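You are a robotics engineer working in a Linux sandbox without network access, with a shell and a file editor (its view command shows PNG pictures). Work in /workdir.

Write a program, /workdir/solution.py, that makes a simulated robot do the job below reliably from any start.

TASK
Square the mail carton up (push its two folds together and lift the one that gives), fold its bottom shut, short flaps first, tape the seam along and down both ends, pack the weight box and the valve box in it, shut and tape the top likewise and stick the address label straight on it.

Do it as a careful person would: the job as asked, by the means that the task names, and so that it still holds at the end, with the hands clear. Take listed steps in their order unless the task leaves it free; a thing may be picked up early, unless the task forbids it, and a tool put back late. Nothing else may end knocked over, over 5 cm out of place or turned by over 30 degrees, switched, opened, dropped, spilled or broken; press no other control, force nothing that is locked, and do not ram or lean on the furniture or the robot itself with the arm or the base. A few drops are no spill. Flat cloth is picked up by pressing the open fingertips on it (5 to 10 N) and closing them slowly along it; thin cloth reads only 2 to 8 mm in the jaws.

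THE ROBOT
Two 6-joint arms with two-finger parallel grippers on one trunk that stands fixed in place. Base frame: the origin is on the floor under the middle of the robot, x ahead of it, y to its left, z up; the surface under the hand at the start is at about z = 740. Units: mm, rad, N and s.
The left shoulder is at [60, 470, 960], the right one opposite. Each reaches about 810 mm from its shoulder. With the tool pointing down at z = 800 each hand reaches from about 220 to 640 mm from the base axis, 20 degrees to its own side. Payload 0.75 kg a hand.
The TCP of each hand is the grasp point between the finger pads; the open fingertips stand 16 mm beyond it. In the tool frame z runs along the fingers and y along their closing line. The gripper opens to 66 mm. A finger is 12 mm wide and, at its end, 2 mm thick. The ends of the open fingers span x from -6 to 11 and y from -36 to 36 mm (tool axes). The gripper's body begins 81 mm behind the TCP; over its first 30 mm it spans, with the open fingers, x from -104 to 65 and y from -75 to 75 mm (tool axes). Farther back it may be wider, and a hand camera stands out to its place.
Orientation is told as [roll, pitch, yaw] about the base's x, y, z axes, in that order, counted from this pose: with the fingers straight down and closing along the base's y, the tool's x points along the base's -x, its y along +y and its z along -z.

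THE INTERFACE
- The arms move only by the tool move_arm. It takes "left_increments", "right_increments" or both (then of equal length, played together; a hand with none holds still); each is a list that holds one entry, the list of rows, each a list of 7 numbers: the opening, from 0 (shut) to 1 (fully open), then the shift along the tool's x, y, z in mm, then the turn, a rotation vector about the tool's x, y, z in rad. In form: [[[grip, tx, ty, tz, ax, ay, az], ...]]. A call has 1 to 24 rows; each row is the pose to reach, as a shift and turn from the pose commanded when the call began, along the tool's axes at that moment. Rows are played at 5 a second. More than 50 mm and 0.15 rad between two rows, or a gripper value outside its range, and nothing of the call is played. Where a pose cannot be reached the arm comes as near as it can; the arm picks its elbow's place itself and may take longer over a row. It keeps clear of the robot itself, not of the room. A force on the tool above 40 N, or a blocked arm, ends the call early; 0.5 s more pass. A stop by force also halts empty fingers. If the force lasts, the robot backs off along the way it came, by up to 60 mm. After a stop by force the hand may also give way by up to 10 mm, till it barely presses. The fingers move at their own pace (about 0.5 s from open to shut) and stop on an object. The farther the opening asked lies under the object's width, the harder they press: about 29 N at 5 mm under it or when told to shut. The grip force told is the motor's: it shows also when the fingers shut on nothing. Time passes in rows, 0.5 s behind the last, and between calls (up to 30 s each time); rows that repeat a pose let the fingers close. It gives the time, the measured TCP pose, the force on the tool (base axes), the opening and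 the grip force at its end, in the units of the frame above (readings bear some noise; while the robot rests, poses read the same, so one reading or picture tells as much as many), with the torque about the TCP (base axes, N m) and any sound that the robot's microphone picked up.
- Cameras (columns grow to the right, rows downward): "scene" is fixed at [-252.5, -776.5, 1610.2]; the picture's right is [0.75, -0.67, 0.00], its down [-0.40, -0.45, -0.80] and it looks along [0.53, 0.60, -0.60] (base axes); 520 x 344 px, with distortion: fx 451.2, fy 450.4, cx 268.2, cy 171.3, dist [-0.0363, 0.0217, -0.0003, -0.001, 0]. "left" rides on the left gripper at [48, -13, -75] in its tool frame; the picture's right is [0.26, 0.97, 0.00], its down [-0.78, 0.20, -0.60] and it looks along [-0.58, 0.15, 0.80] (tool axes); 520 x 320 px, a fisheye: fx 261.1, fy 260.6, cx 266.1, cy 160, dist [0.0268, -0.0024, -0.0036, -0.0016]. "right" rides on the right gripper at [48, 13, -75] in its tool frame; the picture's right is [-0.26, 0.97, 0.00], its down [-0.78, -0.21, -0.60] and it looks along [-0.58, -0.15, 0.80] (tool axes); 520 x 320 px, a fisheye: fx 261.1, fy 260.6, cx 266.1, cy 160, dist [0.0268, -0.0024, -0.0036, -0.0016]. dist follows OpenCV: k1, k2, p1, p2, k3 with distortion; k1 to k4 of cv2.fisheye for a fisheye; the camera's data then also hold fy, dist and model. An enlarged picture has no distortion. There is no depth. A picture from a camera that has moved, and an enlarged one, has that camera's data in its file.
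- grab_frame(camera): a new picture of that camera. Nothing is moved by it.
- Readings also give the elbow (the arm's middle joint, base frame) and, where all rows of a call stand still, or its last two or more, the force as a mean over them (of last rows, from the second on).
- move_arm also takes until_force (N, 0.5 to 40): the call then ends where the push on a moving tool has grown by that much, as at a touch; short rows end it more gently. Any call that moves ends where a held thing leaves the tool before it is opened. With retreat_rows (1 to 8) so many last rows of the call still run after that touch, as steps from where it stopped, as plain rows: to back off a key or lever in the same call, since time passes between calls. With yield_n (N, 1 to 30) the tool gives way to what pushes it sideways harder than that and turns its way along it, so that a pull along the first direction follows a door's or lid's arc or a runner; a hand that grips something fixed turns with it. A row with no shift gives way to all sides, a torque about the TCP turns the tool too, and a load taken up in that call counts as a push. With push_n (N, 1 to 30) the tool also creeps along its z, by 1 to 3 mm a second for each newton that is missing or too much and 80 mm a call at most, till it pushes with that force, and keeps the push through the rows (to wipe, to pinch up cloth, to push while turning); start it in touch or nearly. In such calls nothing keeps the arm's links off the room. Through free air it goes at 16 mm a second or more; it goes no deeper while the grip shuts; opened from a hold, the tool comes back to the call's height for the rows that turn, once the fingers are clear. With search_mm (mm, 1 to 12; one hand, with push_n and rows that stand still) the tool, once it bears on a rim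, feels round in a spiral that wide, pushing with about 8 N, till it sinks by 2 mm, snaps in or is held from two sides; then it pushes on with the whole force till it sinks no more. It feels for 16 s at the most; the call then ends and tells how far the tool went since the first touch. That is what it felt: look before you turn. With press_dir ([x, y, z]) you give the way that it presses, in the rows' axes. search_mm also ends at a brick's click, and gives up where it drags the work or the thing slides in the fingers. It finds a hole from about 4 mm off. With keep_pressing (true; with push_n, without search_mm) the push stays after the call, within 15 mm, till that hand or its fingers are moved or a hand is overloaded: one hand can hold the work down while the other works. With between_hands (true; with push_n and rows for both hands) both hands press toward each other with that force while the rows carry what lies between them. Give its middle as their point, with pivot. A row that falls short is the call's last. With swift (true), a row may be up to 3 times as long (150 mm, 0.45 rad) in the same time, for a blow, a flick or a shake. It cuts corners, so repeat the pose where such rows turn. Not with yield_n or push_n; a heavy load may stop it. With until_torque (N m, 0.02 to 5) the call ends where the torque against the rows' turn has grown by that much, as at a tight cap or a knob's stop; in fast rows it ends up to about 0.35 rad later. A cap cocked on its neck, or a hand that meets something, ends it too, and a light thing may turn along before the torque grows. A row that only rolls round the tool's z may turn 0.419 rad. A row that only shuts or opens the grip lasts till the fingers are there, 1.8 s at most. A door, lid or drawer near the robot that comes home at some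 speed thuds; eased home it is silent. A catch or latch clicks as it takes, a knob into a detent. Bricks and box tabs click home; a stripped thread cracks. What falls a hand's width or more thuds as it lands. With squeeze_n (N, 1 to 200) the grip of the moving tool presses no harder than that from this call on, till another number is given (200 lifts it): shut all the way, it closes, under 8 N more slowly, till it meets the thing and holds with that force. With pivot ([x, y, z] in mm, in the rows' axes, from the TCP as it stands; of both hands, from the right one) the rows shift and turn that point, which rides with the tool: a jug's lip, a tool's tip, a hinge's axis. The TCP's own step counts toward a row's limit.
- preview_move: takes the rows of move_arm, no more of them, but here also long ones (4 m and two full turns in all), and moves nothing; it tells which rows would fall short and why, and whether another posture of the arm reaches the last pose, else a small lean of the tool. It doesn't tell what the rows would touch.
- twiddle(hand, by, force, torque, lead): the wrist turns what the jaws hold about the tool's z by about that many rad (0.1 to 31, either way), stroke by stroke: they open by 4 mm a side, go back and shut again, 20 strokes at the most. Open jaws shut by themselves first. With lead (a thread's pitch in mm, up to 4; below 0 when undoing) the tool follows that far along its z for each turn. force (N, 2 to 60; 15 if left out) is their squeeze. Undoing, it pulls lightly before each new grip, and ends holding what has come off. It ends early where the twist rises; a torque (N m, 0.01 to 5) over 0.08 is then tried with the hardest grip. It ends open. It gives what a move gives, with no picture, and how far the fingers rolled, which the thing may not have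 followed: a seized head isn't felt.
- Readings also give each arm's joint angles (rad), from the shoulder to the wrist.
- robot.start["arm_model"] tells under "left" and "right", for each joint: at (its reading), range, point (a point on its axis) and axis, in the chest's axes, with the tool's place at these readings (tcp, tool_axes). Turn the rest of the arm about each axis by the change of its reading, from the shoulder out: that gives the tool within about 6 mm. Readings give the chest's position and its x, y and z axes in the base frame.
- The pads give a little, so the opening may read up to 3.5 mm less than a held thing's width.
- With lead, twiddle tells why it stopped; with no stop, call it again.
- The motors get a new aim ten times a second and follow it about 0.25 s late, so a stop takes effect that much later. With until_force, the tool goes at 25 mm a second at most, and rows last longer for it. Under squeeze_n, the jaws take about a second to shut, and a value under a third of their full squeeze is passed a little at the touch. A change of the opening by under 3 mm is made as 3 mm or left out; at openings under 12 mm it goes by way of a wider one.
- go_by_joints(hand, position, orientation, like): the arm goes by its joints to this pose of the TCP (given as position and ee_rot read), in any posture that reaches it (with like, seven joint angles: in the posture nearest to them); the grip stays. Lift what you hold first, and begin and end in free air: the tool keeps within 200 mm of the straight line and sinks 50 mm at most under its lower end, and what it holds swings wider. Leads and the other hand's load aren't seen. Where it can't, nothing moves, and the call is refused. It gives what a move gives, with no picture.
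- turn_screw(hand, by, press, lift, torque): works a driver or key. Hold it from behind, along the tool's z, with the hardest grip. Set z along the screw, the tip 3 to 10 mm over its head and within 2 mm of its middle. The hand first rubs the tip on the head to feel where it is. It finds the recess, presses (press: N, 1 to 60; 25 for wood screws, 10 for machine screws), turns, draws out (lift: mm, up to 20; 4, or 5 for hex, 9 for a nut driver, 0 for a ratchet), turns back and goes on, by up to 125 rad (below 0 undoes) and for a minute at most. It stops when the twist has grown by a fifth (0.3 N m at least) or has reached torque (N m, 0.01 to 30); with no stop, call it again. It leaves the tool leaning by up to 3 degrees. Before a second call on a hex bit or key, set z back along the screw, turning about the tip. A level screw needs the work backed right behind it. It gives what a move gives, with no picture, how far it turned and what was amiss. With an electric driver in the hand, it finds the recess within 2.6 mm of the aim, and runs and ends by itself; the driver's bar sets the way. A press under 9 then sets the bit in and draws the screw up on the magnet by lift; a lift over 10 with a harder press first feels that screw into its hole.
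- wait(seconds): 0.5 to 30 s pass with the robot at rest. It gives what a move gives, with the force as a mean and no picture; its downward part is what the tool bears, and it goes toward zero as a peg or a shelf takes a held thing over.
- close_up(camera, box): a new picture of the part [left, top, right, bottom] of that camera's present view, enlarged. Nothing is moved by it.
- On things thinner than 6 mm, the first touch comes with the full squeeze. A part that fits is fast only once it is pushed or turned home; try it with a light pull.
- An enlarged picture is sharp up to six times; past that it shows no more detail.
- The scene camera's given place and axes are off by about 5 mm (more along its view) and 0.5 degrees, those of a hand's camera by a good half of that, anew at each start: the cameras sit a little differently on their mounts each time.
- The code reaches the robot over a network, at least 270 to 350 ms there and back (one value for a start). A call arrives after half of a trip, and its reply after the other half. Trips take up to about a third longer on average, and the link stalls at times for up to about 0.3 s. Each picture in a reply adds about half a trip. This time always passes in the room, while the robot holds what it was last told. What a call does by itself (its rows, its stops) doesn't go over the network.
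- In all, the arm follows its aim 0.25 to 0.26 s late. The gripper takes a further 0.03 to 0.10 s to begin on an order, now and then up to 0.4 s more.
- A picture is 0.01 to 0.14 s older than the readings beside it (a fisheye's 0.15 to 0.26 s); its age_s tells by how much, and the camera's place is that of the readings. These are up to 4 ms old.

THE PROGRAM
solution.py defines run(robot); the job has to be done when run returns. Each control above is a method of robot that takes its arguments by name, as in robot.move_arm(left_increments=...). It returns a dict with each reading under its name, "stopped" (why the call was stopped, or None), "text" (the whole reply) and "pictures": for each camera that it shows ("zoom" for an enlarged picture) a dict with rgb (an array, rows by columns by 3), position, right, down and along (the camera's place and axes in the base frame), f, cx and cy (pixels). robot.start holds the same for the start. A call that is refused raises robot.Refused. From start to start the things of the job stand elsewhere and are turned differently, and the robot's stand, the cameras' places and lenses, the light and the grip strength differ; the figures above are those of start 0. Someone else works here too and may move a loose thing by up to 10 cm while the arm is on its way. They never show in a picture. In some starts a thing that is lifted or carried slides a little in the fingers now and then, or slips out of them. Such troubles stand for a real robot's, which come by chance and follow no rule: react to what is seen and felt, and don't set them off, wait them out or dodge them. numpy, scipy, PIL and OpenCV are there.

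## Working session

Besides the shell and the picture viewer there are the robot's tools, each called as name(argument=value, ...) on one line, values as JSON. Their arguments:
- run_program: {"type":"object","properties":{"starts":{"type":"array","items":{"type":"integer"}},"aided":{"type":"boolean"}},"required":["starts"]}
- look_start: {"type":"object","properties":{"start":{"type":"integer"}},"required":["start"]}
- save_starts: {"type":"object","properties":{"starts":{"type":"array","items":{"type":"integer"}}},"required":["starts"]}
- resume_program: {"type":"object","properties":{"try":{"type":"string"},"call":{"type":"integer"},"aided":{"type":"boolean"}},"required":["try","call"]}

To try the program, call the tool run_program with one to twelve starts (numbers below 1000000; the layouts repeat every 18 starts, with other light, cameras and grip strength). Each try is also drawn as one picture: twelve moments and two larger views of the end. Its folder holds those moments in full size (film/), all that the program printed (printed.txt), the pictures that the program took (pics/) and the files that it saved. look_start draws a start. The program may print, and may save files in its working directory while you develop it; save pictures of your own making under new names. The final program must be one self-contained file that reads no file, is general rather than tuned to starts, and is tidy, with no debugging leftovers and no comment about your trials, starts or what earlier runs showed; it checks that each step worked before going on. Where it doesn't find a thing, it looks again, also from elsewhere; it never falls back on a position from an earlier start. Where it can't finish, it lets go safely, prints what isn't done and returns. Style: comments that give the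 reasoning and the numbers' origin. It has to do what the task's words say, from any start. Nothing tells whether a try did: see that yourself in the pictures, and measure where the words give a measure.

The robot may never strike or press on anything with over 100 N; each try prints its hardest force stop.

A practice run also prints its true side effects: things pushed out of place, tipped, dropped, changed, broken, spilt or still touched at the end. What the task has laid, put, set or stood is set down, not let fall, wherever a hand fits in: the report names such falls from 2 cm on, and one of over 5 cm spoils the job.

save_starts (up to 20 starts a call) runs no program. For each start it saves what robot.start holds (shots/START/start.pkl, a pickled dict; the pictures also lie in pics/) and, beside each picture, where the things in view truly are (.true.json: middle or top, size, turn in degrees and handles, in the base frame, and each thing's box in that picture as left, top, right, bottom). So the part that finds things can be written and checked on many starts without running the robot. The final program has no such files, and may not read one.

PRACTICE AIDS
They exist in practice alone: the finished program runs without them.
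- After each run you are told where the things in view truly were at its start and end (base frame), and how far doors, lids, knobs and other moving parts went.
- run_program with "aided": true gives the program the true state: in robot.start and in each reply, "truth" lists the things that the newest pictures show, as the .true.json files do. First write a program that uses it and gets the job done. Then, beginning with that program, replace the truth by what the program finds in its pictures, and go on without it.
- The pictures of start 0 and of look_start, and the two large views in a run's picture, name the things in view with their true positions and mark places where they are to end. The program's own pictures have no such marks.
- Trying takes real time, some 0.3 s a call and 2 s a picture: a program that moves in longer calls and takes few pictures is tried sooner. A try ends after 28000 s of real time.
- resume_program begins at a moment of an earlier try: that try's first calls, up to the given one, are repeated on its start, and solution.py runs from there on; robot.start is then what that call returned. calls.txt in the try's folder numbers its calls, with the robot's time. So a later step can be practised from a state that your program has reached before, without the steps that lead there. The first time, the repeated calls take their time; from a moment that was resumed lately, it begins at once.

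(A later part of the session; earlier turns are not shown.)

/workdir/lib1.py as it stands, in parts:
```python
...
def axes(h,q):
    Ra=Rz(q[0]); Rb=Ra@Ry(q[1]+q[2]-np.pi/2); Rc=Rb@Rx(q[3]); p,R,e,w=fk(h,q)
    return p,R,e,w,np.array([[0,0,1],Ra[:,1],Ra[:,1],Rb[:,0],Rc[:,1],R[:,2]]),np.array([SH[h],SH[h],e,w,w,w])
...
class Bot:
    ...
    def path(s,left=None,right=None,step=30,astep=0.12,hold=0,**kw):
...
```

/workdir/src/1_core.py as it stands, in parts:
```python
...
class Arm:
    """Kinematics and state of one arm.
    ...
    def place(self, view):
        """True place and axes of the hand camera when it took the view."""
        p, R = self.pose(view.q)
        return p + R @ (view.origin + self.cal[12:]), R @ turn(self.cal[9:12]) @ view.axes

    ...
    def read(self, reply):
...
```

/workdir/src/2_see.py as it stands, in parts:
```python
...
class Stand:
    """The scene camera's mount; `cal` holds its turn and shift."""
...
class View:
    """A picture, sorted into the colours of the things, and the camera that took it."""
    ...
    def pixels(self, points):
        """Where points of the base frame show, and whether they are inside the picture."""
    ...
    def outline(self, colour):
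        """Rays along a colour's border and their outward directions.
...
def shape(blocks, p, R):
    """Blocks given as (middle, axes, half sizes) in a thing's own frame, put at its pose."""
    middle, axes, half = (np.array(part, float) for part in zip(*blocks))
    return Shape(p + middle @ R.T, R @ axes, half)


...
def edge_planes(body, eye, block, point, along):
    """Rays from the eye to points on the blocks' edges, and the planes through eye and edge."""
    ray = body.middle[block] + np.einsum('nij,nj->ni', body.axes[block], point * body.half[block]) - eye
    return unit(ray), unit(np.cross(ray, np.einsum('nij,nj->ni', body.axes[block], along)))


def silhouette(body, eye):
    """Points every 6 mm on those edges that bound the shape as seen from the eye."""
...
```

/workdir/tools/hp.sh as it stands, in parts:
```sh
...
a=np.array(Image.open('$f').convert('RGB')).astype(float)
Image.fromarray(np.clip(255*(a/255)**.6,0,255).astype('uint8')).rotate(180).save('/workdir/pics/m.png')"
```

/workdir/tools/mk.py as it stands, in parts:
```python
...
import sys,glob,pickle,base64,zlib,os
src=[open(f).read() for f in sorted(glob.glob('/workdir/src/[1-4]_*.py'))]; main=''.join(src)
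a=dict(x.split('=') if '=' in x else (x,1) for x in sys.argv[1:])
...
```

run_program(starts=[0,1,2,3,4,5,6,7,8], aided=true)

```text
start 0: the program ran to its end; ended at 100 s after 42 calls; force stops 0; side effects: none; picture: runs/066_start0/film.png
truly, at the start (base frame, mm): mail carton middle [361.0, -46.0, 742.0], turned -85.0 degrees; weight box middle [398.0, 185.0, 758.0], turned 102.0 degrees; mail carton inside top [316.0, -50.0, 828.0], turned -85.0 degrees; valve box middle [276.0, 158.0, 760.0], turned -118.0 degrees; address label middle [548.0, 103.0, 815.0], turned -57.0 degrees; mail carton back wall middle [374.0, -216.0, 752.0], turned to 178.0 degrees (shut 90.0, open 0.0); mail carton back top flap middle [468.0, -208.0, 752.0], turned to 0.0 degrees (shut 90.0, open 0.0); mail carton right wall middle [377.0, -251.0, 745.0], turned to 2.0 degrees (shut 90.0, open 0.0); mail carton back bottom flap middle [280.0, -223.0, 752.0], turned to 0.0 degrees (shut 90.0, open 0.0); mail carton right bottom flap middle [287.0, -258.0, 745.0], turned to -0.0 degrees (shut 90.0, open 0.0); mail carton front top flap middle [454.0, -39.0, 742.0], turned to 0.0 degrees (shut 90.0, open 0.0); mail carton left wall middle [358.0, -11.0, 749.0], turned to 2.0 degrees (shut 90.0, open 0.0); mail carton front bottom flap middle [267.0, -54.0, 742.0], turned to 0.0 degrees (shut 90.0, open 0.0); mail carton left top flap middle [447.0, -4.0, 749.0], turned to 0.0 degrees (shut 90.0, open 0.0); mail carton left bottom flap middle [268.0, -19.0, 749.0], turned to 0.0 degrees (shut 90.0, open 0.0); label feeder middle [570.0, 117.0, 777.0], turned -57.0 degrees
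truly, at the end (base frame, mm): mail carton middle [361.0, -46.0, 742.0], turned -85.0 degrees; weight box middle [398.0, 185.0, 758.0], turned 102.0 degrees; mail carton inside top [316.0, -50.0, 828.0], turned -85.0 degrees; valve box middle [276.0, 158.0, 760.0], turned -118.0 degrees; address label middle [548.0, 103.0, 815.0], turned -57.0 degrees; red tape gun middle [457.0, -500.0, 769.0], turned 24.0 degrees; mail carton right bottom flap middle [287.0, -258.0, 745.0], turned to -0.0 degrees (shut 90.0, open 0.0); mail carton right wall middle [377.0, -251.0, 745.0], turned to 2.0 degrees (shut 90.0, open 0.0); mail carton back bottom flap middle [280.0, -223.0, 752.0], turned to 0.0 degrees (shut 90.0, open 0.0)
truly, parts that move: mail carton back wall turns from 90 (shut) to 0 (open) degrees: 178 at the start, 178 to 178 on the way, 178 at the end; mail carton back top flap turns from 90 (shut) to 0 (open) degrees: 0 at the start, 0 to 0 on the way, 0 at the end; mail carton right wall turns from 90 (shut) to 0 (open) degrees: 2 at the start, 2 to 2 on the way, 2 at the end; mail carton back bottom flap turns from 90 (shut) to 0 (open) degrees: 0 at the start, 0 to 0 on the way, 0 at the end; mail carton right bottom flap turns from 90 (shut) to 0 (open) degrees: -0 at the start, -0 to -0 on the way, -0 at the end; mail carton front top flap turns from 90 (shut) to 0 (open) degrees: 0 at the start, 0 to 0 on the way, 0 at the end; mail carton left wall turns from 90 (shut) to 0 (open) degrees: 2 at the start, 2 to 2 on the way, 2 at the end; mail carton front bottom flap turns from 90 (shut) to 0 (open) degrees: 0 at the start, 0 to 0 on the way, 0 at the end

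start 1: the program ran to its end; ended at 99 s after 42 calls; force stops 0; side effects: none; picture: runs/066_start1/film.png
truly, at the start (base frame, mm): mail carton middle [390.0, -115.0, 742.0], turned -90.0 degrees; weight box middle [392.0, 224.0, 758.0], turned 154.0 degrees; mail carton inside top [345.0, -115.0, 828.0], turned -90.0 degrees; valve box middle [342.0, 80.0, 760.0], turned 106.0 degrees; address label middle [515.0, 130.0, 815.0], turned -90.0 degrees; mail carton left bottom flap middle [300.0, -80.0, 749.0], turned to 0.0 degrees (shut 90.0, open 0.0); mail carton left wall middle [390.0, -80.0, 749.0], turned to 2.0 degrees (shut 90.0, open 0.0); mail carton front bottom flap middle [296.0, -115.0, 742.0], turned to 0.0 degrees (shut 90.0, open 0.0); mail carton left top flap middle [480.0, -80.0, 749.0], turned to 0.0 degrees (shut 90.0, open 0.0); mail carton front top flap middle [484.0, -115.0, 742.0], turned to 0.0 degrees (shut 90.0, open 0.0); mail carton back bottom flap middle [296.0, -285.0, 752.0], turned to 0.0 degrees (shut 90.0, open 0.0); mail carton back wall middle [390.0, -285.0, 752.0], turned to 178.0 degrees (shut 90.0, open 0.0); mail carton back top flap middle [484.0, -285.0, 752.0], turned to 0.0 degrees (shut 90.0, open 0.0); label feeder middle [541.0, 130.0, 777.0], turned -90.0 degrees
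truly, at the end (base frame, mm): mail carton middle [390.0, -115.0, 742.0], turned -90.0 degrees; weight box middle [392.0, 224.0, 758.0], turned 154.0 degrees; mail carton inside top [345.0, -115.0, 828.0], turned -90.0 degrees; valve box middle [342.0, 80.0, 760.0], turned 106.0 degrees; address label middle [515.0, 130.0, 815.0], turned -90.0 degrees; red tape gun middle [364.0, -556.0, 769.0], turned 10.0 degrees; mail carton right bottom flap middle [300.0, -320.0, 745.0], turned to -0.0 degrees (shut 90.0, open 0.0); mail carton right wall middle [390.0, -320.0, 745.0], turned to 2.0 degrees (shut 90.0, open 0.0); mail carton back bottom flap middle [296.0, -285.0, 752.0], turned to 0.0 degrees (shut 90.0, open 0.0); mail carton back wall middle [390.0, -285.0, 752.0], turned to 178.0 degrees (shut 90.0, open 0.0); mail carton back top flap middle [484.0, -285.0, 752.0], turned to 0.0 degrees (shut 90.0, open 0.0)
truly, parts that move: mail carton left bottom flap turns from 90 (shut) to 0 (open) degrees: 0 at the start, 0 to 0 on the way, 0 at the end; mail carton left wall turns from 90 (shut) to 0 (open) degrees: 2 at the start, 2 to 2 on the way, 2 at the end; mail carton front bottom flap turns from 90 (shut) to 0 (open) degrees: 0 at the start, 0 to 0 on the way, 0 at the end; mail carton left top flap turns from 90 (shut) to 0 (open) degrees: 0 at the start, 0 to 0 on the way, 0 at the end; mail carton front top flap turns from 90 (shut) to 0 (open) degrees: 0 at the start, 0 to 0 on the way, 0 at the end; mail carton back bottom flap turns from 90 (shut) to 0 (open) degrees: 0 at the start, 0 to 0 on the way, 0 at the end; mail carton back wall turns from 90 (shut) to 0 (open) degrees: 178 at the start, 178 to 178 on the way, 178 at the end; mail carton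 back top flap turns from 90 (shut) to 0 (open) degrees: 0 at the start, 0 to 0 on the way, 0 at the end

start 2: the program ran to its end; ended at 101 s after 42 calls; force stops 0; side effects: none; picture: runs/066_start2/film.png
truly, at the start (base frame, mm): mail carton middle [390.0, -115.0, 742.0], turned -90.0 degrees; weight box middle [400.0, 64.0, 758.0], turned 26.0 degrees; mail carton inside top [345.0, -115.0, 828.0], turned -90.0 degrees; valve box middle [287.0, 93.0, 760.0], turned -92.0 degrees; address label middle [515.0, 130.0, 815.0], turned -90.0 degrees; mail carton left bottom flap middle [300.0, -80.0, 749.0], turned to 0.0 degrees (shut 90.0, open 0.0); mail carton front bottom flap middle [296.0, -115.0, 742.0], turned to 0.0 degrees (shut 90.0, open 0.0); label feeder middle [541.0, 130.0, 777.0], turned -90.0 degrees; mail carton left wall middle [390.0, -80.0, 749.0], turned to 2.0 degrees (shut 90.0, open 0.0); mail carton back bottom flap middle [296.0, -285.0, 752.0], turned to 0.0 degrees (shut 90.0, open 0.0); mail carton left top flap middle [480.0, -80.0, 749.0], turned to 0.0 degrees (shut 90.0, open 0.0); mail carton back wall middle [390.0, -285.0, 752.0], turned to 178.0 degrees (shut 90.0, open 0.0); mail carton right bottom flap middle [300.0, -320.0, 745.0], turned to -0.0 degrees (shut 90.0, open 0.0); mail carton front top flap middle [484.0, -115.0, 742.0], turned to 0.0 degrees (shut 90.0, open 0.0); mail carton right wall middle [390.0, -320.0, 745.0], turned to 2.0 degrees (shut 90.0, open 0.0); mail carton back top flap middle [484.0, -285.0, 752.0], turned to 0.0 degrees (shut 90.0, open 0.0)
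truly, at the end (base frame, mm): mail carton middle [390.0, -115.0, 742.0], turned -90.0 degrees; weight box middle [400.0, 64.0, 758.0], turned 26.0 degrees; mail carton inside top [345.0, -115.0, 828.0], turned -90.0 degrees; valve box middle [287.0, 93.0, 760.0], turned -92.0 degrees; address label middle [515.0, 130.0, 815.0], turned -90.0 degrees; red tape gun middle [364.0, -556.0, 769.0], turned 10.0 degrees; mail carton right bottom flap middle [300.0, -320.0, 745.0], turned to -0.0 degrees (shut 90.0, open 0.0); mail carton right wall middle [390.0, -320.0, 745.0], turned to 2.0 degrees (shut 90.0, open 0.0); mail carton back bottom flap middle [296.0, -285.0, 752.0], turned to 0.0 degrees (shut 90.0, open 0.0); mail carton back wall middle [390.0, -285.0, 752.0], turned to 178.0 degrees (shut 90.0, open 0.0); mail carton right top flap middle [480.0, -320.0, 745.0], turned to -0.0 degrees (shut 90.0, open 0.0); mail carton back top flap middle [484.0, -285.0, 752.0], turned to 0.0 degrees (shut 90.0, open 0.0); label feeder middle [541.0, 130.0, 777.0], turned -90.0 degrees
truly, parts that move: mail carton left bottom flap turns from 90 (shut) to 0 (open) degrees: 0 at the start, 0 to 0 on the way, 0 at the end; mail carton front bottom flap turns from 90 (shut) to 0 (open) degrees: 0 at the start, 0 to 0 on the way, 0 at the end; mail carton left wall turns from 90 (shut) to 0 (open) degrees: 2 at the start, 2 to 2 on the way, 2 at the end; mail carton back bottom flap turns from 90 (shut) to 0 (open) degrees: 0 at the start, 0 to 0 on the way, 0 at the end; mail carton left top flap turns from 90 (shut) to 0 (open) degrees: 0 at the start, 0 to 0 on the way, 0 at the end; mail carton back wall turns from 90 (shut) to 0 (open) degrees: 178 at the start,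 178 to 178 on the way, 178 at the end; mail carton right bottom flap turns from 90 (shut) to 0 (open) degrees: -0 at the start, -0 to -0 on the way, -0 at the end; mail carton front top flap turns from 90 (shut) to 0 (open) degrees: 0 at the start, 0 to 0 on the way, 0 at the end

start 3: the program ran to its end; ended at 104 s after 42 calls; force stops 0; side effects: none; picture: runs/066_start3/film.png
truly, at the start (base frame, mm): mail carton middle [390.0, -115.0, 742.0], turned -90.0 degrees; weight box middle [420.0, 183.0, 758.0], turned -107.0 degrees; mail carton inside top [345.0, -115.0, 828.0], turned -90.0 degrees; valve box middle [277.0, 147.0, 760.0], turned 64.0 degrees; address label middle [515.0, 130.0, 815.0], turned -90.0 degrees; mail carton left bottom flap middle [300.0, -80.0, 749.0], turned to 0.0 degrees (shut 90.0, open 0.0); label feeder middle [541.0, 130.0, 777.0], turned -90.0 degrees; mail carton front bottom flap middle [296.0, -115.0, 742.0], turned to 0.0 degrees (shut 90.0, open 0.0); mail carton left wall middle [390.0, -80.0, 749.0], turned to 2.0 degrees (shut 90.0, open 0.0); mail carton back bottom flap middle [296.0, -285.0, 752.0], turned to 0.0 degrees (shut 90.0, open 0.0); mail carton left top flap middle [480.0, -80.0, 749.0], turned to 0.0 degrees (shut 90.0, open 0.0); mail carton back wall middle [390.0, -285.0, 752.0], turned to 178.0 degrees (shut 90.0, open 0.0); mail carton front top flap middle [484.0, -115.0, 742.0], turned to 0.0 degrees (shut 90.0, open 0.0); mail carton back top flap middle [484.0, -285.0, 752.0], turned to 0.0 degrees (shut 90.0, open 0.0)
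truly, at the end (base frame, mm): mail carton middle [390.0, -115.0, 742.0], turned -90.0 degrees; weight box middle [420.0, 183.0, 758.0], turned -107.0 degrees; mail carton inside top [345.0, -115.0, 828.0], turned -90.0 degrees; valve box middle [277.0, 147.0, 760.0], turned 64.0 degrees; address label middle [515.0, 130.0, 815.0], turned -90.0 degrees; red tape gun middle [364.0, -556.0, 769.0], turned 10.0 degrees; mail carton right bottom flap middle [300.0, -320.0, 745.0], turned to -0.0 degrees (shut 90.0, open 0.0); mail carton right wall middle [390.0, -320.0, 745.0], turned to 2.0 degrees (shut 90.0, open 0.0); mail carton back bottom flap middle [296.0, -285.0, 752.0], turned to 0.0 degrees (shut 90.0, open 0.0); mail carton back wall middle [390.0, -285.0, 752.0], turned to 178.0 degrees (shut 90.0, open 0.0); mail carton back top flap middle [484.0, -285.0, 752.0], turned to 0.0 degrees (shut 90.0, open 0.0)
truly, parts that move: mail carton left bottom flap turns from 90 (shut) to 0 (open) degrees: 0 at the start, 0 to 0 on the way, 0 at the end; mail carton front bottom flap turns from 90 (shut) to 0 (open) degrees: 0 at the start, 0 to 0 on the way, 0 at the end; mail carton left wall turns from 90 (shut) to 0 (open) degrees: 2 at the start, 2 to 2 on the way, 2 at the end; mail carton back bottom flap turns from 90 (shut) to 0 (open) degrees: 0 at the start, 0 to 0 on the way, 0 at the end; mail carton left top flap turns from 90 (shut) to 0 (open) degrees: 0 at the start, 0 to 0 on the way, 0 at the end; mail carton back wall turns from 90 (shut) to 0 (open) degrees: 178 at the start, 178 to 178 on the way, 178 at the end; mail carton front top flap turns from 90 (shut) to 0 (open) degrees: 0 at the start, 0 to 0 on the way, 0 at the end; mail carton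 back top flap turns from 90 (shut) to 0 (open) degrees: 0 at the start, 0 to 0 on the way, 0 at the end

start 4: the program ran to its end; ended at 101 s after 42 calls; force stops 0; side effects: none; picture: runs/066_start4/film.png
truly, at the start (base frame, mm): weight box middle [406.0, 116.0, 758.0], turned 19.0 degrees; mail carton inside top [445.0, -65.0, 828.0], turned -90.0 degrees; valve box middle [373.0, 236.0, 760.0], turned -99.0 degrees; address label middle [615.0, 180.0, 815.0], turned -90.0 degrees; mail carton front bottom flap middle [396.0, -65.0, 742.0], turned to 0.0 degrees (shut 90.0, open 0.0); mail carton left bottom flap middle [400.0, -30.0, 749.0], turned to 0.0 degrees (shut 90.0, open 0.0); mail carton back bottom flap middle [396.0, -235.0, 752.0], turned to 0.0 degrees (shut 90.0, open 0.0); mail carton right bottom flap middle [400.0, -270.0, 745.0], turned to -0.0 degrees (shut 90.0, open 0.0); mail carton left wall middle [490.0, -30.0, 749.0], turned to 2.0 degrees (shut 90.0, open 0.0); mail carton back wall middle [490.0, -235.0, 752.0], turned to 178.0 degrees (shut 90.0, open 0.0); mail carton right wall middle [490.0, -270.0, 745.0], turned to 2.0 degrees (shut 90.0, open 0.0); mail carton left top flap middle [580.0, -30.0, 749.0], turned to 0.0 degrees (shut 90.0, open 0.0); mail carton front top flap middle [584.0, -65.0, 742.0], turned to 0.0 degrees (shut 90.0, open 0.0)
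truly, at the end (base frame, mm): mail carton middle [490.0, -65.0, 742.0], turned -90.0 degrees; weight box middle [406.0, 116.0, 758.0], turned 19.0 degrees; mail carton inside top [445.0, -65.0, 828.0], turned -90.0 degrees; valve box middle [373.0, 236.0, 760.0], turned -99.0 degrees; address label middle [615.0, 180.0, 815.0], turned -90.0 degrees; red tape gun middle [464.0, -506.0, 769.0], turned 10.0 degrees; mail carton right bottom flap middle [400.0, -270.0, 745.0], turned to -0.0 degrees (shut 90.0, open 0.0); mail carton back bottom flap middle [396.0, -235.0, 752.0], turned to 0.0 degrees (shut 90.0, open 0.0); mail carton right wall middle [490.0, -270.0, 745.0], turned to 2.0 degrees (shut 90.0, open 0.0)
truly, parts that move: mail carton front bottom flap turns from 90 (shut) to 0 (open) degrees: 0 at the start, 0 to 0 on the way, 0 at the end; mail carton left bottom flap turns from 90 (shut) to 0 (open) degrees: 0 at the start, 0 to 0 on the way, 0 at the end; mail carton back bottom flap turns from 90 (shut) to 0 (open) degrees: 0 at the start, 0 to 0 on the way, 0 at the end; mail carton right bottom flap turns from 90 (shut) to 0 (open) degrees: -0 at the start, -0 to -0 on the way, -0 at the end; mail carton left wall turns from 90 (shut) to 0 (open) degrees: 2 at the start, 2 to 2 on the way, 2 at the end; mail carton back wall turns from 90 (shut) to 0 (open) degrees: 178 at the start, 178 to 178 on the way, 178 at the end; mail carton right wall turns from 90 (shut) to 0 (open) degrees: 2 at the start, 2 to 2 on the way, 2 at the end; mail carton left top flap turns from 90 (shut) to 0 (open) degrees: 0 at the start, 0 to 0 on the way, 0 at the end

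start 5: the program ran to its end; ended at 103 s after 42 calls; force stops 0; side effects: none; picture: runs/066_start5/film.png
truly, at the start (base frame, mm): mail carton middle [380.0, -94.0, 742.0], turned -75.0 degrees; weight box middle [400.0, 222.0, 758.0], turned -134.0 degrees; mail carton inside top [337.0, -105.0, 828.0], turned -75.0 degrees; valve box middle [362.0, 101.0, 760.0], turned 174.0 degrees; address label middle [637.0, 123.0, 815.0], turned -117.0 degrees; mail carton left bottom flap middle [284.0, -83.0, 749.0], turned to 0.0 degrees (shut 90.0, open 0.0); mail carton front bottom flap middle [289.0, -118.0, 742.0], turned to 0.0 degrees (shut 90.0, open 0.0); mail carton left wall middle [371.0, -60.0, 749.0], turned to 2.0 degrees (shut 90.0, open 0.0); mail carton back bottom flap middle [333.0, -282.0, 752.0], turned to 0.0 degrees (shut 90.0, open 0.0); mail carton back wall middle [424.0, -258.0, 752.0], turned to 178.0 degrees (shut 90.0, open 0.0); mail carton left top flap middle [458.0, -36.0, 749.0], turned to 0.0 degrees (shut 90.0, open 0.0); mail carton front top flap middle [471.0, -69.0, 742.0], turned to 0.0 degrees (shut 90.0, open 0.0); mail carton back top flap middle [515.0, -233.0, 752.0], turned to 0.0 degrees (shut 90.0, open 0.0); label feeder middle [660.0, 111.0, 777.0], turned -117.0 degrees
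truly, at the end (base frame, mm): mail carton middle [380.0, -94.0, 742.0], turned -75.0 degrees; weight box middle [400.0, 222.0, 758.0], turned -134.0 degrees; mail carton inside top [337.0, -105.0, 828.0], turned -75.0 degrees; valve box middle [362.0, 101.0, 760.0], turned 174.0 degrees; address label middle [637.0, 123.0, 815.0], turned -117.0 degrees; red tape gun middle [529.0, -582.0, 769.0], turned 11.0 degrees; mail carton right bottom flap middle [346.0, -315.0, 745.0], turned to -0.0 degrees (shut 90.0, open 0.0); mail carton back bottom flap middle [333.0, -282.0, 752.0], turned to 0.0 degrees (shut 90.0, open 0.0); mail carton back wall middle [424.0, -258.0, 752.0], turned to 178.0 degrees (shut 90.0, open 0.0)
truly, parts that move: mail carton left bottom flap turns from 90 (shut) to 0 (open) degrees: 0 at the start, 0 to 0 on the way, 0 at the end; mail carton front bottom flap turns from 90 (shut) to 0 (open) degrees: 0 at the start, 0 to 0 on the way, 0 at the end; mail carton left wall turns from 90 (shut) to 0 (open) degrees: 2 at the start, 2 to 2 on the way, 2 at the end; mail carton back bottom flap turns from 90 (shut) to 0 (open) degrees: 0 at the start, 0 to 0 on the way, 0 at the end; mail carton back wall turns from 90 (shut) to 0 (open) degrees: 178 at the start, 178 to 178 on the way, 178 at the end; mail carton left top flap turns from 90 (shut) to 0 (open) degrees: 0 at the start, 0 to 0 on the way, 0 at the end; mail carton front top flap turns from 90 (shut) to 0 (open) degrees: 0 at the start, 0 to 0 on the way, 0 at the end; mail carton back top flap turns from 90 (shut) to 0 (open) degrees: 0 at the start, 0 to 0 on the way, 0 at the end

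start 6: the program ran to its end; ended at 99 s after 42 calls; force stops 0; side effects: none; picture: runs/066_start6/film.png
truly, at the start (base frame, mm): mail carton middle [390.0, -215.0, 742.0], turned -90.0 degrees; weight box middle [355.0, 58.0, 758.0], turned 87.0 degrees; mail carton inside top [345.0, -215.0, 828.0], turned -90.0 degrees; valve box middle [280.0, 20.0, 760.0], turned -86.0 degrees; address label middle [515.0, 30.0, 815.0], turned -90.0 degrees; label feeder middle [541.0, 30.0, 777.0], turned -90.0 degrees; mail carton left wall middle [390.0, -180.0, 749.0], turned to 2.0 degrees (shut 90.0, open 0.0); mail carton left bottom flap middle [300.0, -180.0, 749.0], turned to 0.0 degrees (shut 90.0, open 0.0); mail carton back wall middle [390.0, -385.0, 752.0], turned to 178.0 degrees (shut 90.0, open 0.0); mail carton left top flap middle [480.0, -180.0, 749.0], turned to 0.0 degrees (shut 90.0, open 0.0); mail carton back bottom flap middle [296.0, -385.0, 752.0], turned to 0.0 degrees (shut 90.0, open 0.0); mail carton front bottom flap middle [296.0, -215.0, 742.0], turned to 0.0 degrees (shut 90.0, open 0.0); mail carton right wall middle [390.0, -420.0, 745.0], turned to 2.0 degrees (shut 90.0, open 0.0); mail carton right bottom flap middle [300.0, -420.0, 745.0], turned to -0.0 degrees (shut 90.0, open 0.0); mail carton back top flap middle [484.0, -385.0, 752.0], turned to 0.0 degrees (shut 90.0, open 0.0); mail carton front top flap middle [484.0, -215.0, 742.0], turned to 0.0 degrees (shut 90.0, open 0.0)
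truly, at the end (base frame, mm): mail carton middle [390.0, -215.0, 742.0], turned -90.0 degrees; weight box middle [355.0, 58.0, 758.0], turned 87.0 degrees; mail carton inside top [345.0, -215.0, 828.0], turned -90.0 degrees; valve box middle [280.0, 20.0, 760.0], turned -86.0 degrees; address label middle [515.0, 30.0, 815.0], turned -90.0 degrees; red tape gun middle [364.0, -656.0, 769.0], turned 10.0 degrees; mail carton right bottom flap middle [300.0, -420.0, 745.0], turned to -0.0 degrees (shut 90.0, open 0.0); mail carton right wall middle [390.0, -420.0, 745.0], turned to 2.0 degrees (shut 90.0, open 0.0); mail carton back bottom flap middle [296.0, -385.0, 752.0], turned to 0.0 degrees (shut 90.0, open 0.0); mail carton back wall middle [390.0, -385.0, 752.0], turned to 178.0 degrees (shut 90.0, open 0.0); mail carton right top flap middle [480.0, -420.0, 745.0], turned to -0.0 degrees (shut 90.0, open 0.0); mail carton back top flap middle [484.0, -385.0, 752.0], turned to 0.0 degrees (shut 90.0, open 0.0)
truly, parts that move: mail carton left wall turns from 90 (shut) to 0 (open) degrees: 2 at the start, 2 to 2 on the way, 2 at the end; mail carton left bottom flap turns from 90 (shut) to 0 (open) degrees: 0 at the start, 0 to 0 on the way, 0 at the end; mail carton back wall turns from 90 (shut) to 0 (open) degrees: 178 at the start, 178 to 178 on the way, 178 at the end; mail carton left top flap turns from 90 (shut) to 0 (open) degrees: 0 at the start, 0 to 0 on the way, 0 at the end; mail carton back bottom flap turns from 90 (shut) to 0 (open) degrees: 0 at the start, 0 to 0 on the way, 0 at the end; mail carton front bottom flap turns from 90 (shut) to 0 (open) degrees: 0 at the start, 0 to 0 on the way, 0 at the end; mail carton right wall turns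 from 90 (shut) to 0 (open) degrees: 2 at the start, 2 to 2 on the way, 2 at the end; mail carton right bottom flap turns from 90 (shut) to 0 (open) degrees: -0 at the start, -0 to -0 on the way, -0 at the end

start 7: the program ran to its end; ended at 101 s after 42 calls; force stops 0; side effects: none; picture: runs/066_start7/film.png
truly, at the start (base frame, mm): mail carton middle [413.0, -110.0, 742.0], turned -93.0 degrees; weight box middle [408.0, 106.0, 758.0], turned 16.0 degrees; mail carton inside top [369.0, -108.0, 828.0], turned -93.0 degrees; valve box middle [266.0, 86.0, 760.0], turned -86.0 degrees; address label middle [528.0, 152.0, 815.0], turned -94.0 degrees; label feeder middle [554.0, 150.0, 777.0], turned -94.0 degrees; mail carton left bottom flap middle [325.0, -70.0, 749.0], turned to 0.0 degrees (shut 90.0, open 0.0); mail carton left wall middle [415.0, -75.0, 749.0], turned to 2.0 degrees (shut 90.0, open 0.0); mail carton front bottom flap middle [320.0, -105.0, 742.0], turned to 0.0 degrees (shut 90.0, open 0.0); mail carton back bottom flap middle [311.0, -275.0, 752.0], turned to 0.0 degrees (shut 90.0, open 0.0); mail carton left top flap middle [505.0, -79.0, 749.0], turned to 0.0 degrees (shut 90.0, open 0.0); mail carton right bottom flap middle [313.0, -310.0, 745.0], turned to -0.0 degrees (shut 90.0, open 0.0); mail carton back wall middle [405.0, -280.0, 752.0], turned to 178.0 degrees (shut 90.0, open 0.0); mail carton front top flap middle [507.0, -115.0, 742.0], turned to 0.0 degrees (shut 90.0, open 0.0); mail carton right wall middle [403.0, -315.0, 745.0], turned to 2.0 degrees (shut 90.0, open 0.0); mail carton back top flap middle [499.0, -284.0, 752.0], turned to 0.0 degrees (shut 90.0, open 0.0)
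truly, at the end (base frame, mm): mail carton middle [413.0, -110.0, 742.0], turned -93.0 degrees; weight box middle [408.0, 106.0, 758.0], turned 16.0 degrees; mail carton inside top [369.0, -108.0, 828.0], turned -93.0 degrees; valve box middle [266.0, 86.0, 760.0], turned -86.0 degrees; address label middle [528.0, 152.0, 815.0], turned -94.0 degrees; red tape gun middle [419.0, -545.0, 769.0], turned 23.0 degrees; mail carton right bottom flap middle [313.0, -310.0, 745.0], turned to -0.0 degrees (shut 90.0, open 0.0); mail carton right wall middle [403.0, -315.0, 745.0], turned to 2.0 degrees (shut 90.0, open 0.0); mail carton back bottom flap middle [311.0, -275.0, 752.0], turned to 0.0 degrees (shut 90.0, open 0.0); mail carton back wall middle [405.0, -280.0, 752.0], turned to 178.0 degrees (shut 90.0, open 0.0); mail carton back top flap middle [499.0, -284.0, 752.0], turned to 0.0 degrees (shut 90.0, open 0.0); label feeder middle [554.0, 150.0, 777.0], turned -94.0 degrees
truly, parts that move: mail carton left bottom flap turns from 90 (shut) to 0 (open) degrees: 0 at the start, 0 to 0 on the way, 0 at the end; mail carton left wall turns from 90 (shut) to 0 (open) degrees: 2 at the start, 2 to 2 on the way, 2 at the end; mail carton front bottom flap turns from 90 (shut) to 0 (open) degrees: 0 at the start, 0 to 0 on the way, 0 at the end; mail carton back bottom flap turns from 90 (shut) to 0 (open) degrees: 0 at the start, 0 to 0 on the way, 0 at the end; mail carton left top flap turns from 90 (shut) to 0 (open) degrees: 0 at the start, 0 to 0 on the way, 0 at the end; mail carton right bottom flap turns from 90 (shut) to 0 (open) degrees: -0 at the start, -0 to -0 on the way, -0 at the end; mail carton back wall turns from 90 (shut) to 0 (open) degrees: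 178 at the start, 178 to 178 on the way, 178 at the end; mail carton front top flap turns from 90 (shut) to 0 (open) degrees: 0 at the start, 0 to 0 on the way, 0 at the end

start 8: the program ran to its end; ended at 103 s after 42 calls; force stops 0; side effects: none; picture: runs/066_start8/film.png
truly, at the start (base frame, mm): mail carton middle [442.0, -198.0, 742.0], turned -65.0 degrees; weight box middle [445.0, 63.0, 758.0], turned -62.0 degrees; mail carton inside top [402.0, -217.0, 828.0], turned -65.0 degrees; valve box middle [324.0, 25.0, 760.0], turned -70.0 degrees; address label middle [585.0, 51.0, 815.0], turned -75.0 degrees; mail carton back bottom flap middle [429.0, -392.0, 752.0], turned to 0.0 degrees (shut 90.0, open 0.0); mail carton back wall middle [514.0, -352.0, 752.0], turned to 178.0 degrees (shut 90.0, open 0.0); mail carton right bottom flap middle [447.0, -422.0, 745.0], turned to -0.0 degrees (shut 90.0, open 0.0); mail carton right wall middle [529.0, -384.0, 745.0], turned to 2.0 degrees (shut 90.0, open 0.0); mail carton front bottom flap middle [357.0, -238.0, 742.0], turned to 0.0 degrees (shut 90.0, open 0.0); mail carton back top flap middle [599.0, -313.0, 752.0], turned to 0.0 degrees (shut 90.0, open 0.0); mail carton left bottom flap middle [346.0, -204.0, 749.0], turned to 0.0 degrees (shut 90.0, open 0.0); mail carton right top flap middle [610.0, -346.0, 745.0], turned to -0.0 degrees (shut 90.0, open 0.0); mail carton left wall middle [427.0, -166.0, 749.0], turned to 2.0 degrees (shut 90.0, open 0.0); mail carton left top flap middle [509.0, -128.0, 749.0], turned to 0.0 degrees (shut 90.0, open 0.0); label feeder middle [610.0, 58.0, 777.0], turned -75.0 degrees
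truly, at the end (base frame, mm): mail carton middle [442.0, -198.0, 742.0], turned -65.0 degrees; weight box middle [445.0, 63.0, 758.0], turned -62.0 degrees; mail carton inside top [402.0, -217.0, 828.0], turned -65.0 degrees; valve box middle [324.0, 25.0, 760.0], turned -70.0 degrees; address label middle [585.0, 51.0, 815.0], turned -75.0 degrees; red tape gun middle [456.0, -610.0, 769.0], turned -7.0 degrees; mail carton right bottom flap middle [447.0, -422.0, 745.0], turned to -0.0 degrees (shut 90.0, open 0.0); mail carton back bottom flap middle [429.0, -392.0, 752.0], turned to 0.0 degrees (shut 90.0, open 0.0); mail carton right wall middle [529.0, -384.0, 745.0], turned to 2.0 degrees (shut 90.0, open 0.0); mail carton back wall middle [514.0, -352.0, 752.0], turned to 178.0 degrees (shut 90.0, open 0.0); mail carton front bottom flap middle [357.0, -238.0, 742.0], turned to 0.0 degrees (shut 90.0, open 0.0)
truly, parts that move: mail carton back bottom flap turns from 90 (shut) to 0 (open) degrees: 0 at the start, 0 to 0 on the way, 0 at the end; mail carton back wall turns from 90 (shut) to 0 (open) degrees: 178 at the start, 178 to 178 on the way, 178 at the end; mail carton right bottom flap turns from 90 (shut) to 0 (open) degrees: -0 at the start, -0 to -0 on the way, -0 at the end; mail carton right wall turns from 90 (shut) to 0 (open) degrees: 2 at the start, 2 to 2 on the way, 2 at the end; mail carton front bottom flap turns from 90 (shut) to 0 (open) degrees: 0 at the start, 0 to 0 on the way, 0 at the end; mail carton back top flap turns from 90 (shut) to 0 (open) degrees: 0 at the start, 0 to 0 on the way, 0 at the end; mail carton left bottom flap turns from 90 (shut) to 0 (open) degrees: 0 at the start, 0 to 0 on the way, 0 at the end;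 mail carton right top flap turns from 90 (shut) to 0 (open) degrees: -0 at the start, -0 to -0 on the way, -0 at the end
```

```bash
cd /workdir; ls runs | tail -9
```

```text
066_start0
066_start1
066_start2
066_start3
066_start4
066_start5
066_start6
066_start7
066_start8
```

```bash
cd /workdir
cat > tools/off.py <<'E'
"""offline helpers: from off import *"""
import sys,glob,pickle,json,time,numpy as np
exec(compile(''.join(open(f).read() for f in sorted(glob.glob('/workdir/src/[1-4]_*.py'))),'src','exec'))
np.set_printoptions(precision=1,suppress=True,linewidth=200); D=np.degrees
def load(d,step=None,ns=None):
    d=glob.glob(f'/workdir/runs/{d}')[0]; M={'left':Arm('left'),'right':Arm('right'),'scene':Stand()}; V=[]
    for r in pickle.load(open(d+'/views.pkl','rb')):
        if step and r['step']!=step or ns and r['n'] not in ns: continue
        p=dict(r['pic']); p['rgb']=cv2.imdecode(np.frombuffer(p['rgb'],np.uint8),1); m=M[r['cam']]
        if r['cam']!='scene': m.read(r['reply'])
        for h in M: M[h].cal=r['cal'][h].copy()
        v=View(p,m); v.rgb=p['rgb']; v.truth=r['truth']; v.n=r['n']; v.cam=r['cam']; V.append(v)
    return V,M,json.load(open(d+'/truth.json'))
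COL={'table':(0,110,110),'warm':(220,150,40),'blue':(40,60,255),'red':(255,0,0),'white':(255,255,255)}
def classes(v):
    o=np.zeros_like(v.rgb); o[:]=110; o[v.dark]=30
    for k,c in COL.items(): o[v.mask[k]]=c
    return o
def overlay(v,bodies=(),colours=()):
    o=v.rgb.copy(); eye,axes=v.place()
    for c in colours:
        uv,ok=v.pixels(eye+v.outline(c)[0]@axes.T*100)
        for p in uv[ok]: o[int(p[1]+.5),int(p[0]+.5)]=(255,0,255)
    for b in bodies:
        e=silhouette(b,eye); uv,ok=v.pixels(eye+edge_planes(b,eye,*e)[0]*100)
        for p in uv[ok]: cv2.circle(o,(int(p[0]+.5),int(p[1]+.5)),1,(0,0,255),-1)
    return o
def mont(ims,cols,sc=1,f='/workdir/pics/m.png'):
    ims=[cv2.resize(np.pad(i,((0,max(0,344-i.shape[0])),(0,max(0,520-i.shape[1])),(0,0)))[:344,:520],None,fx=sc,fy=sc,interpolation=cv2.INTER_AREA) for i in ims]
    ims+=[ims[0]*0]*(-len(ims)%cols); cv2.imwrite(f,np.vstack([np.hstack(ims[i:i+cols]) for i in range(0,len(ims),cols)])[...,::-1])
E
cat > t.py <<'E'
import sys; sys.path.insert(0,'/workdir/tools')
from off import *
V,M,T=load('066_start1'); ims=[]
for i in (0,1,2,4,8,11,15,17): ims+=[V[i].rgb,classes(V[i])]
mont(ims,4,.65)
E
python3 t.py
```

```text
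(no output)
```

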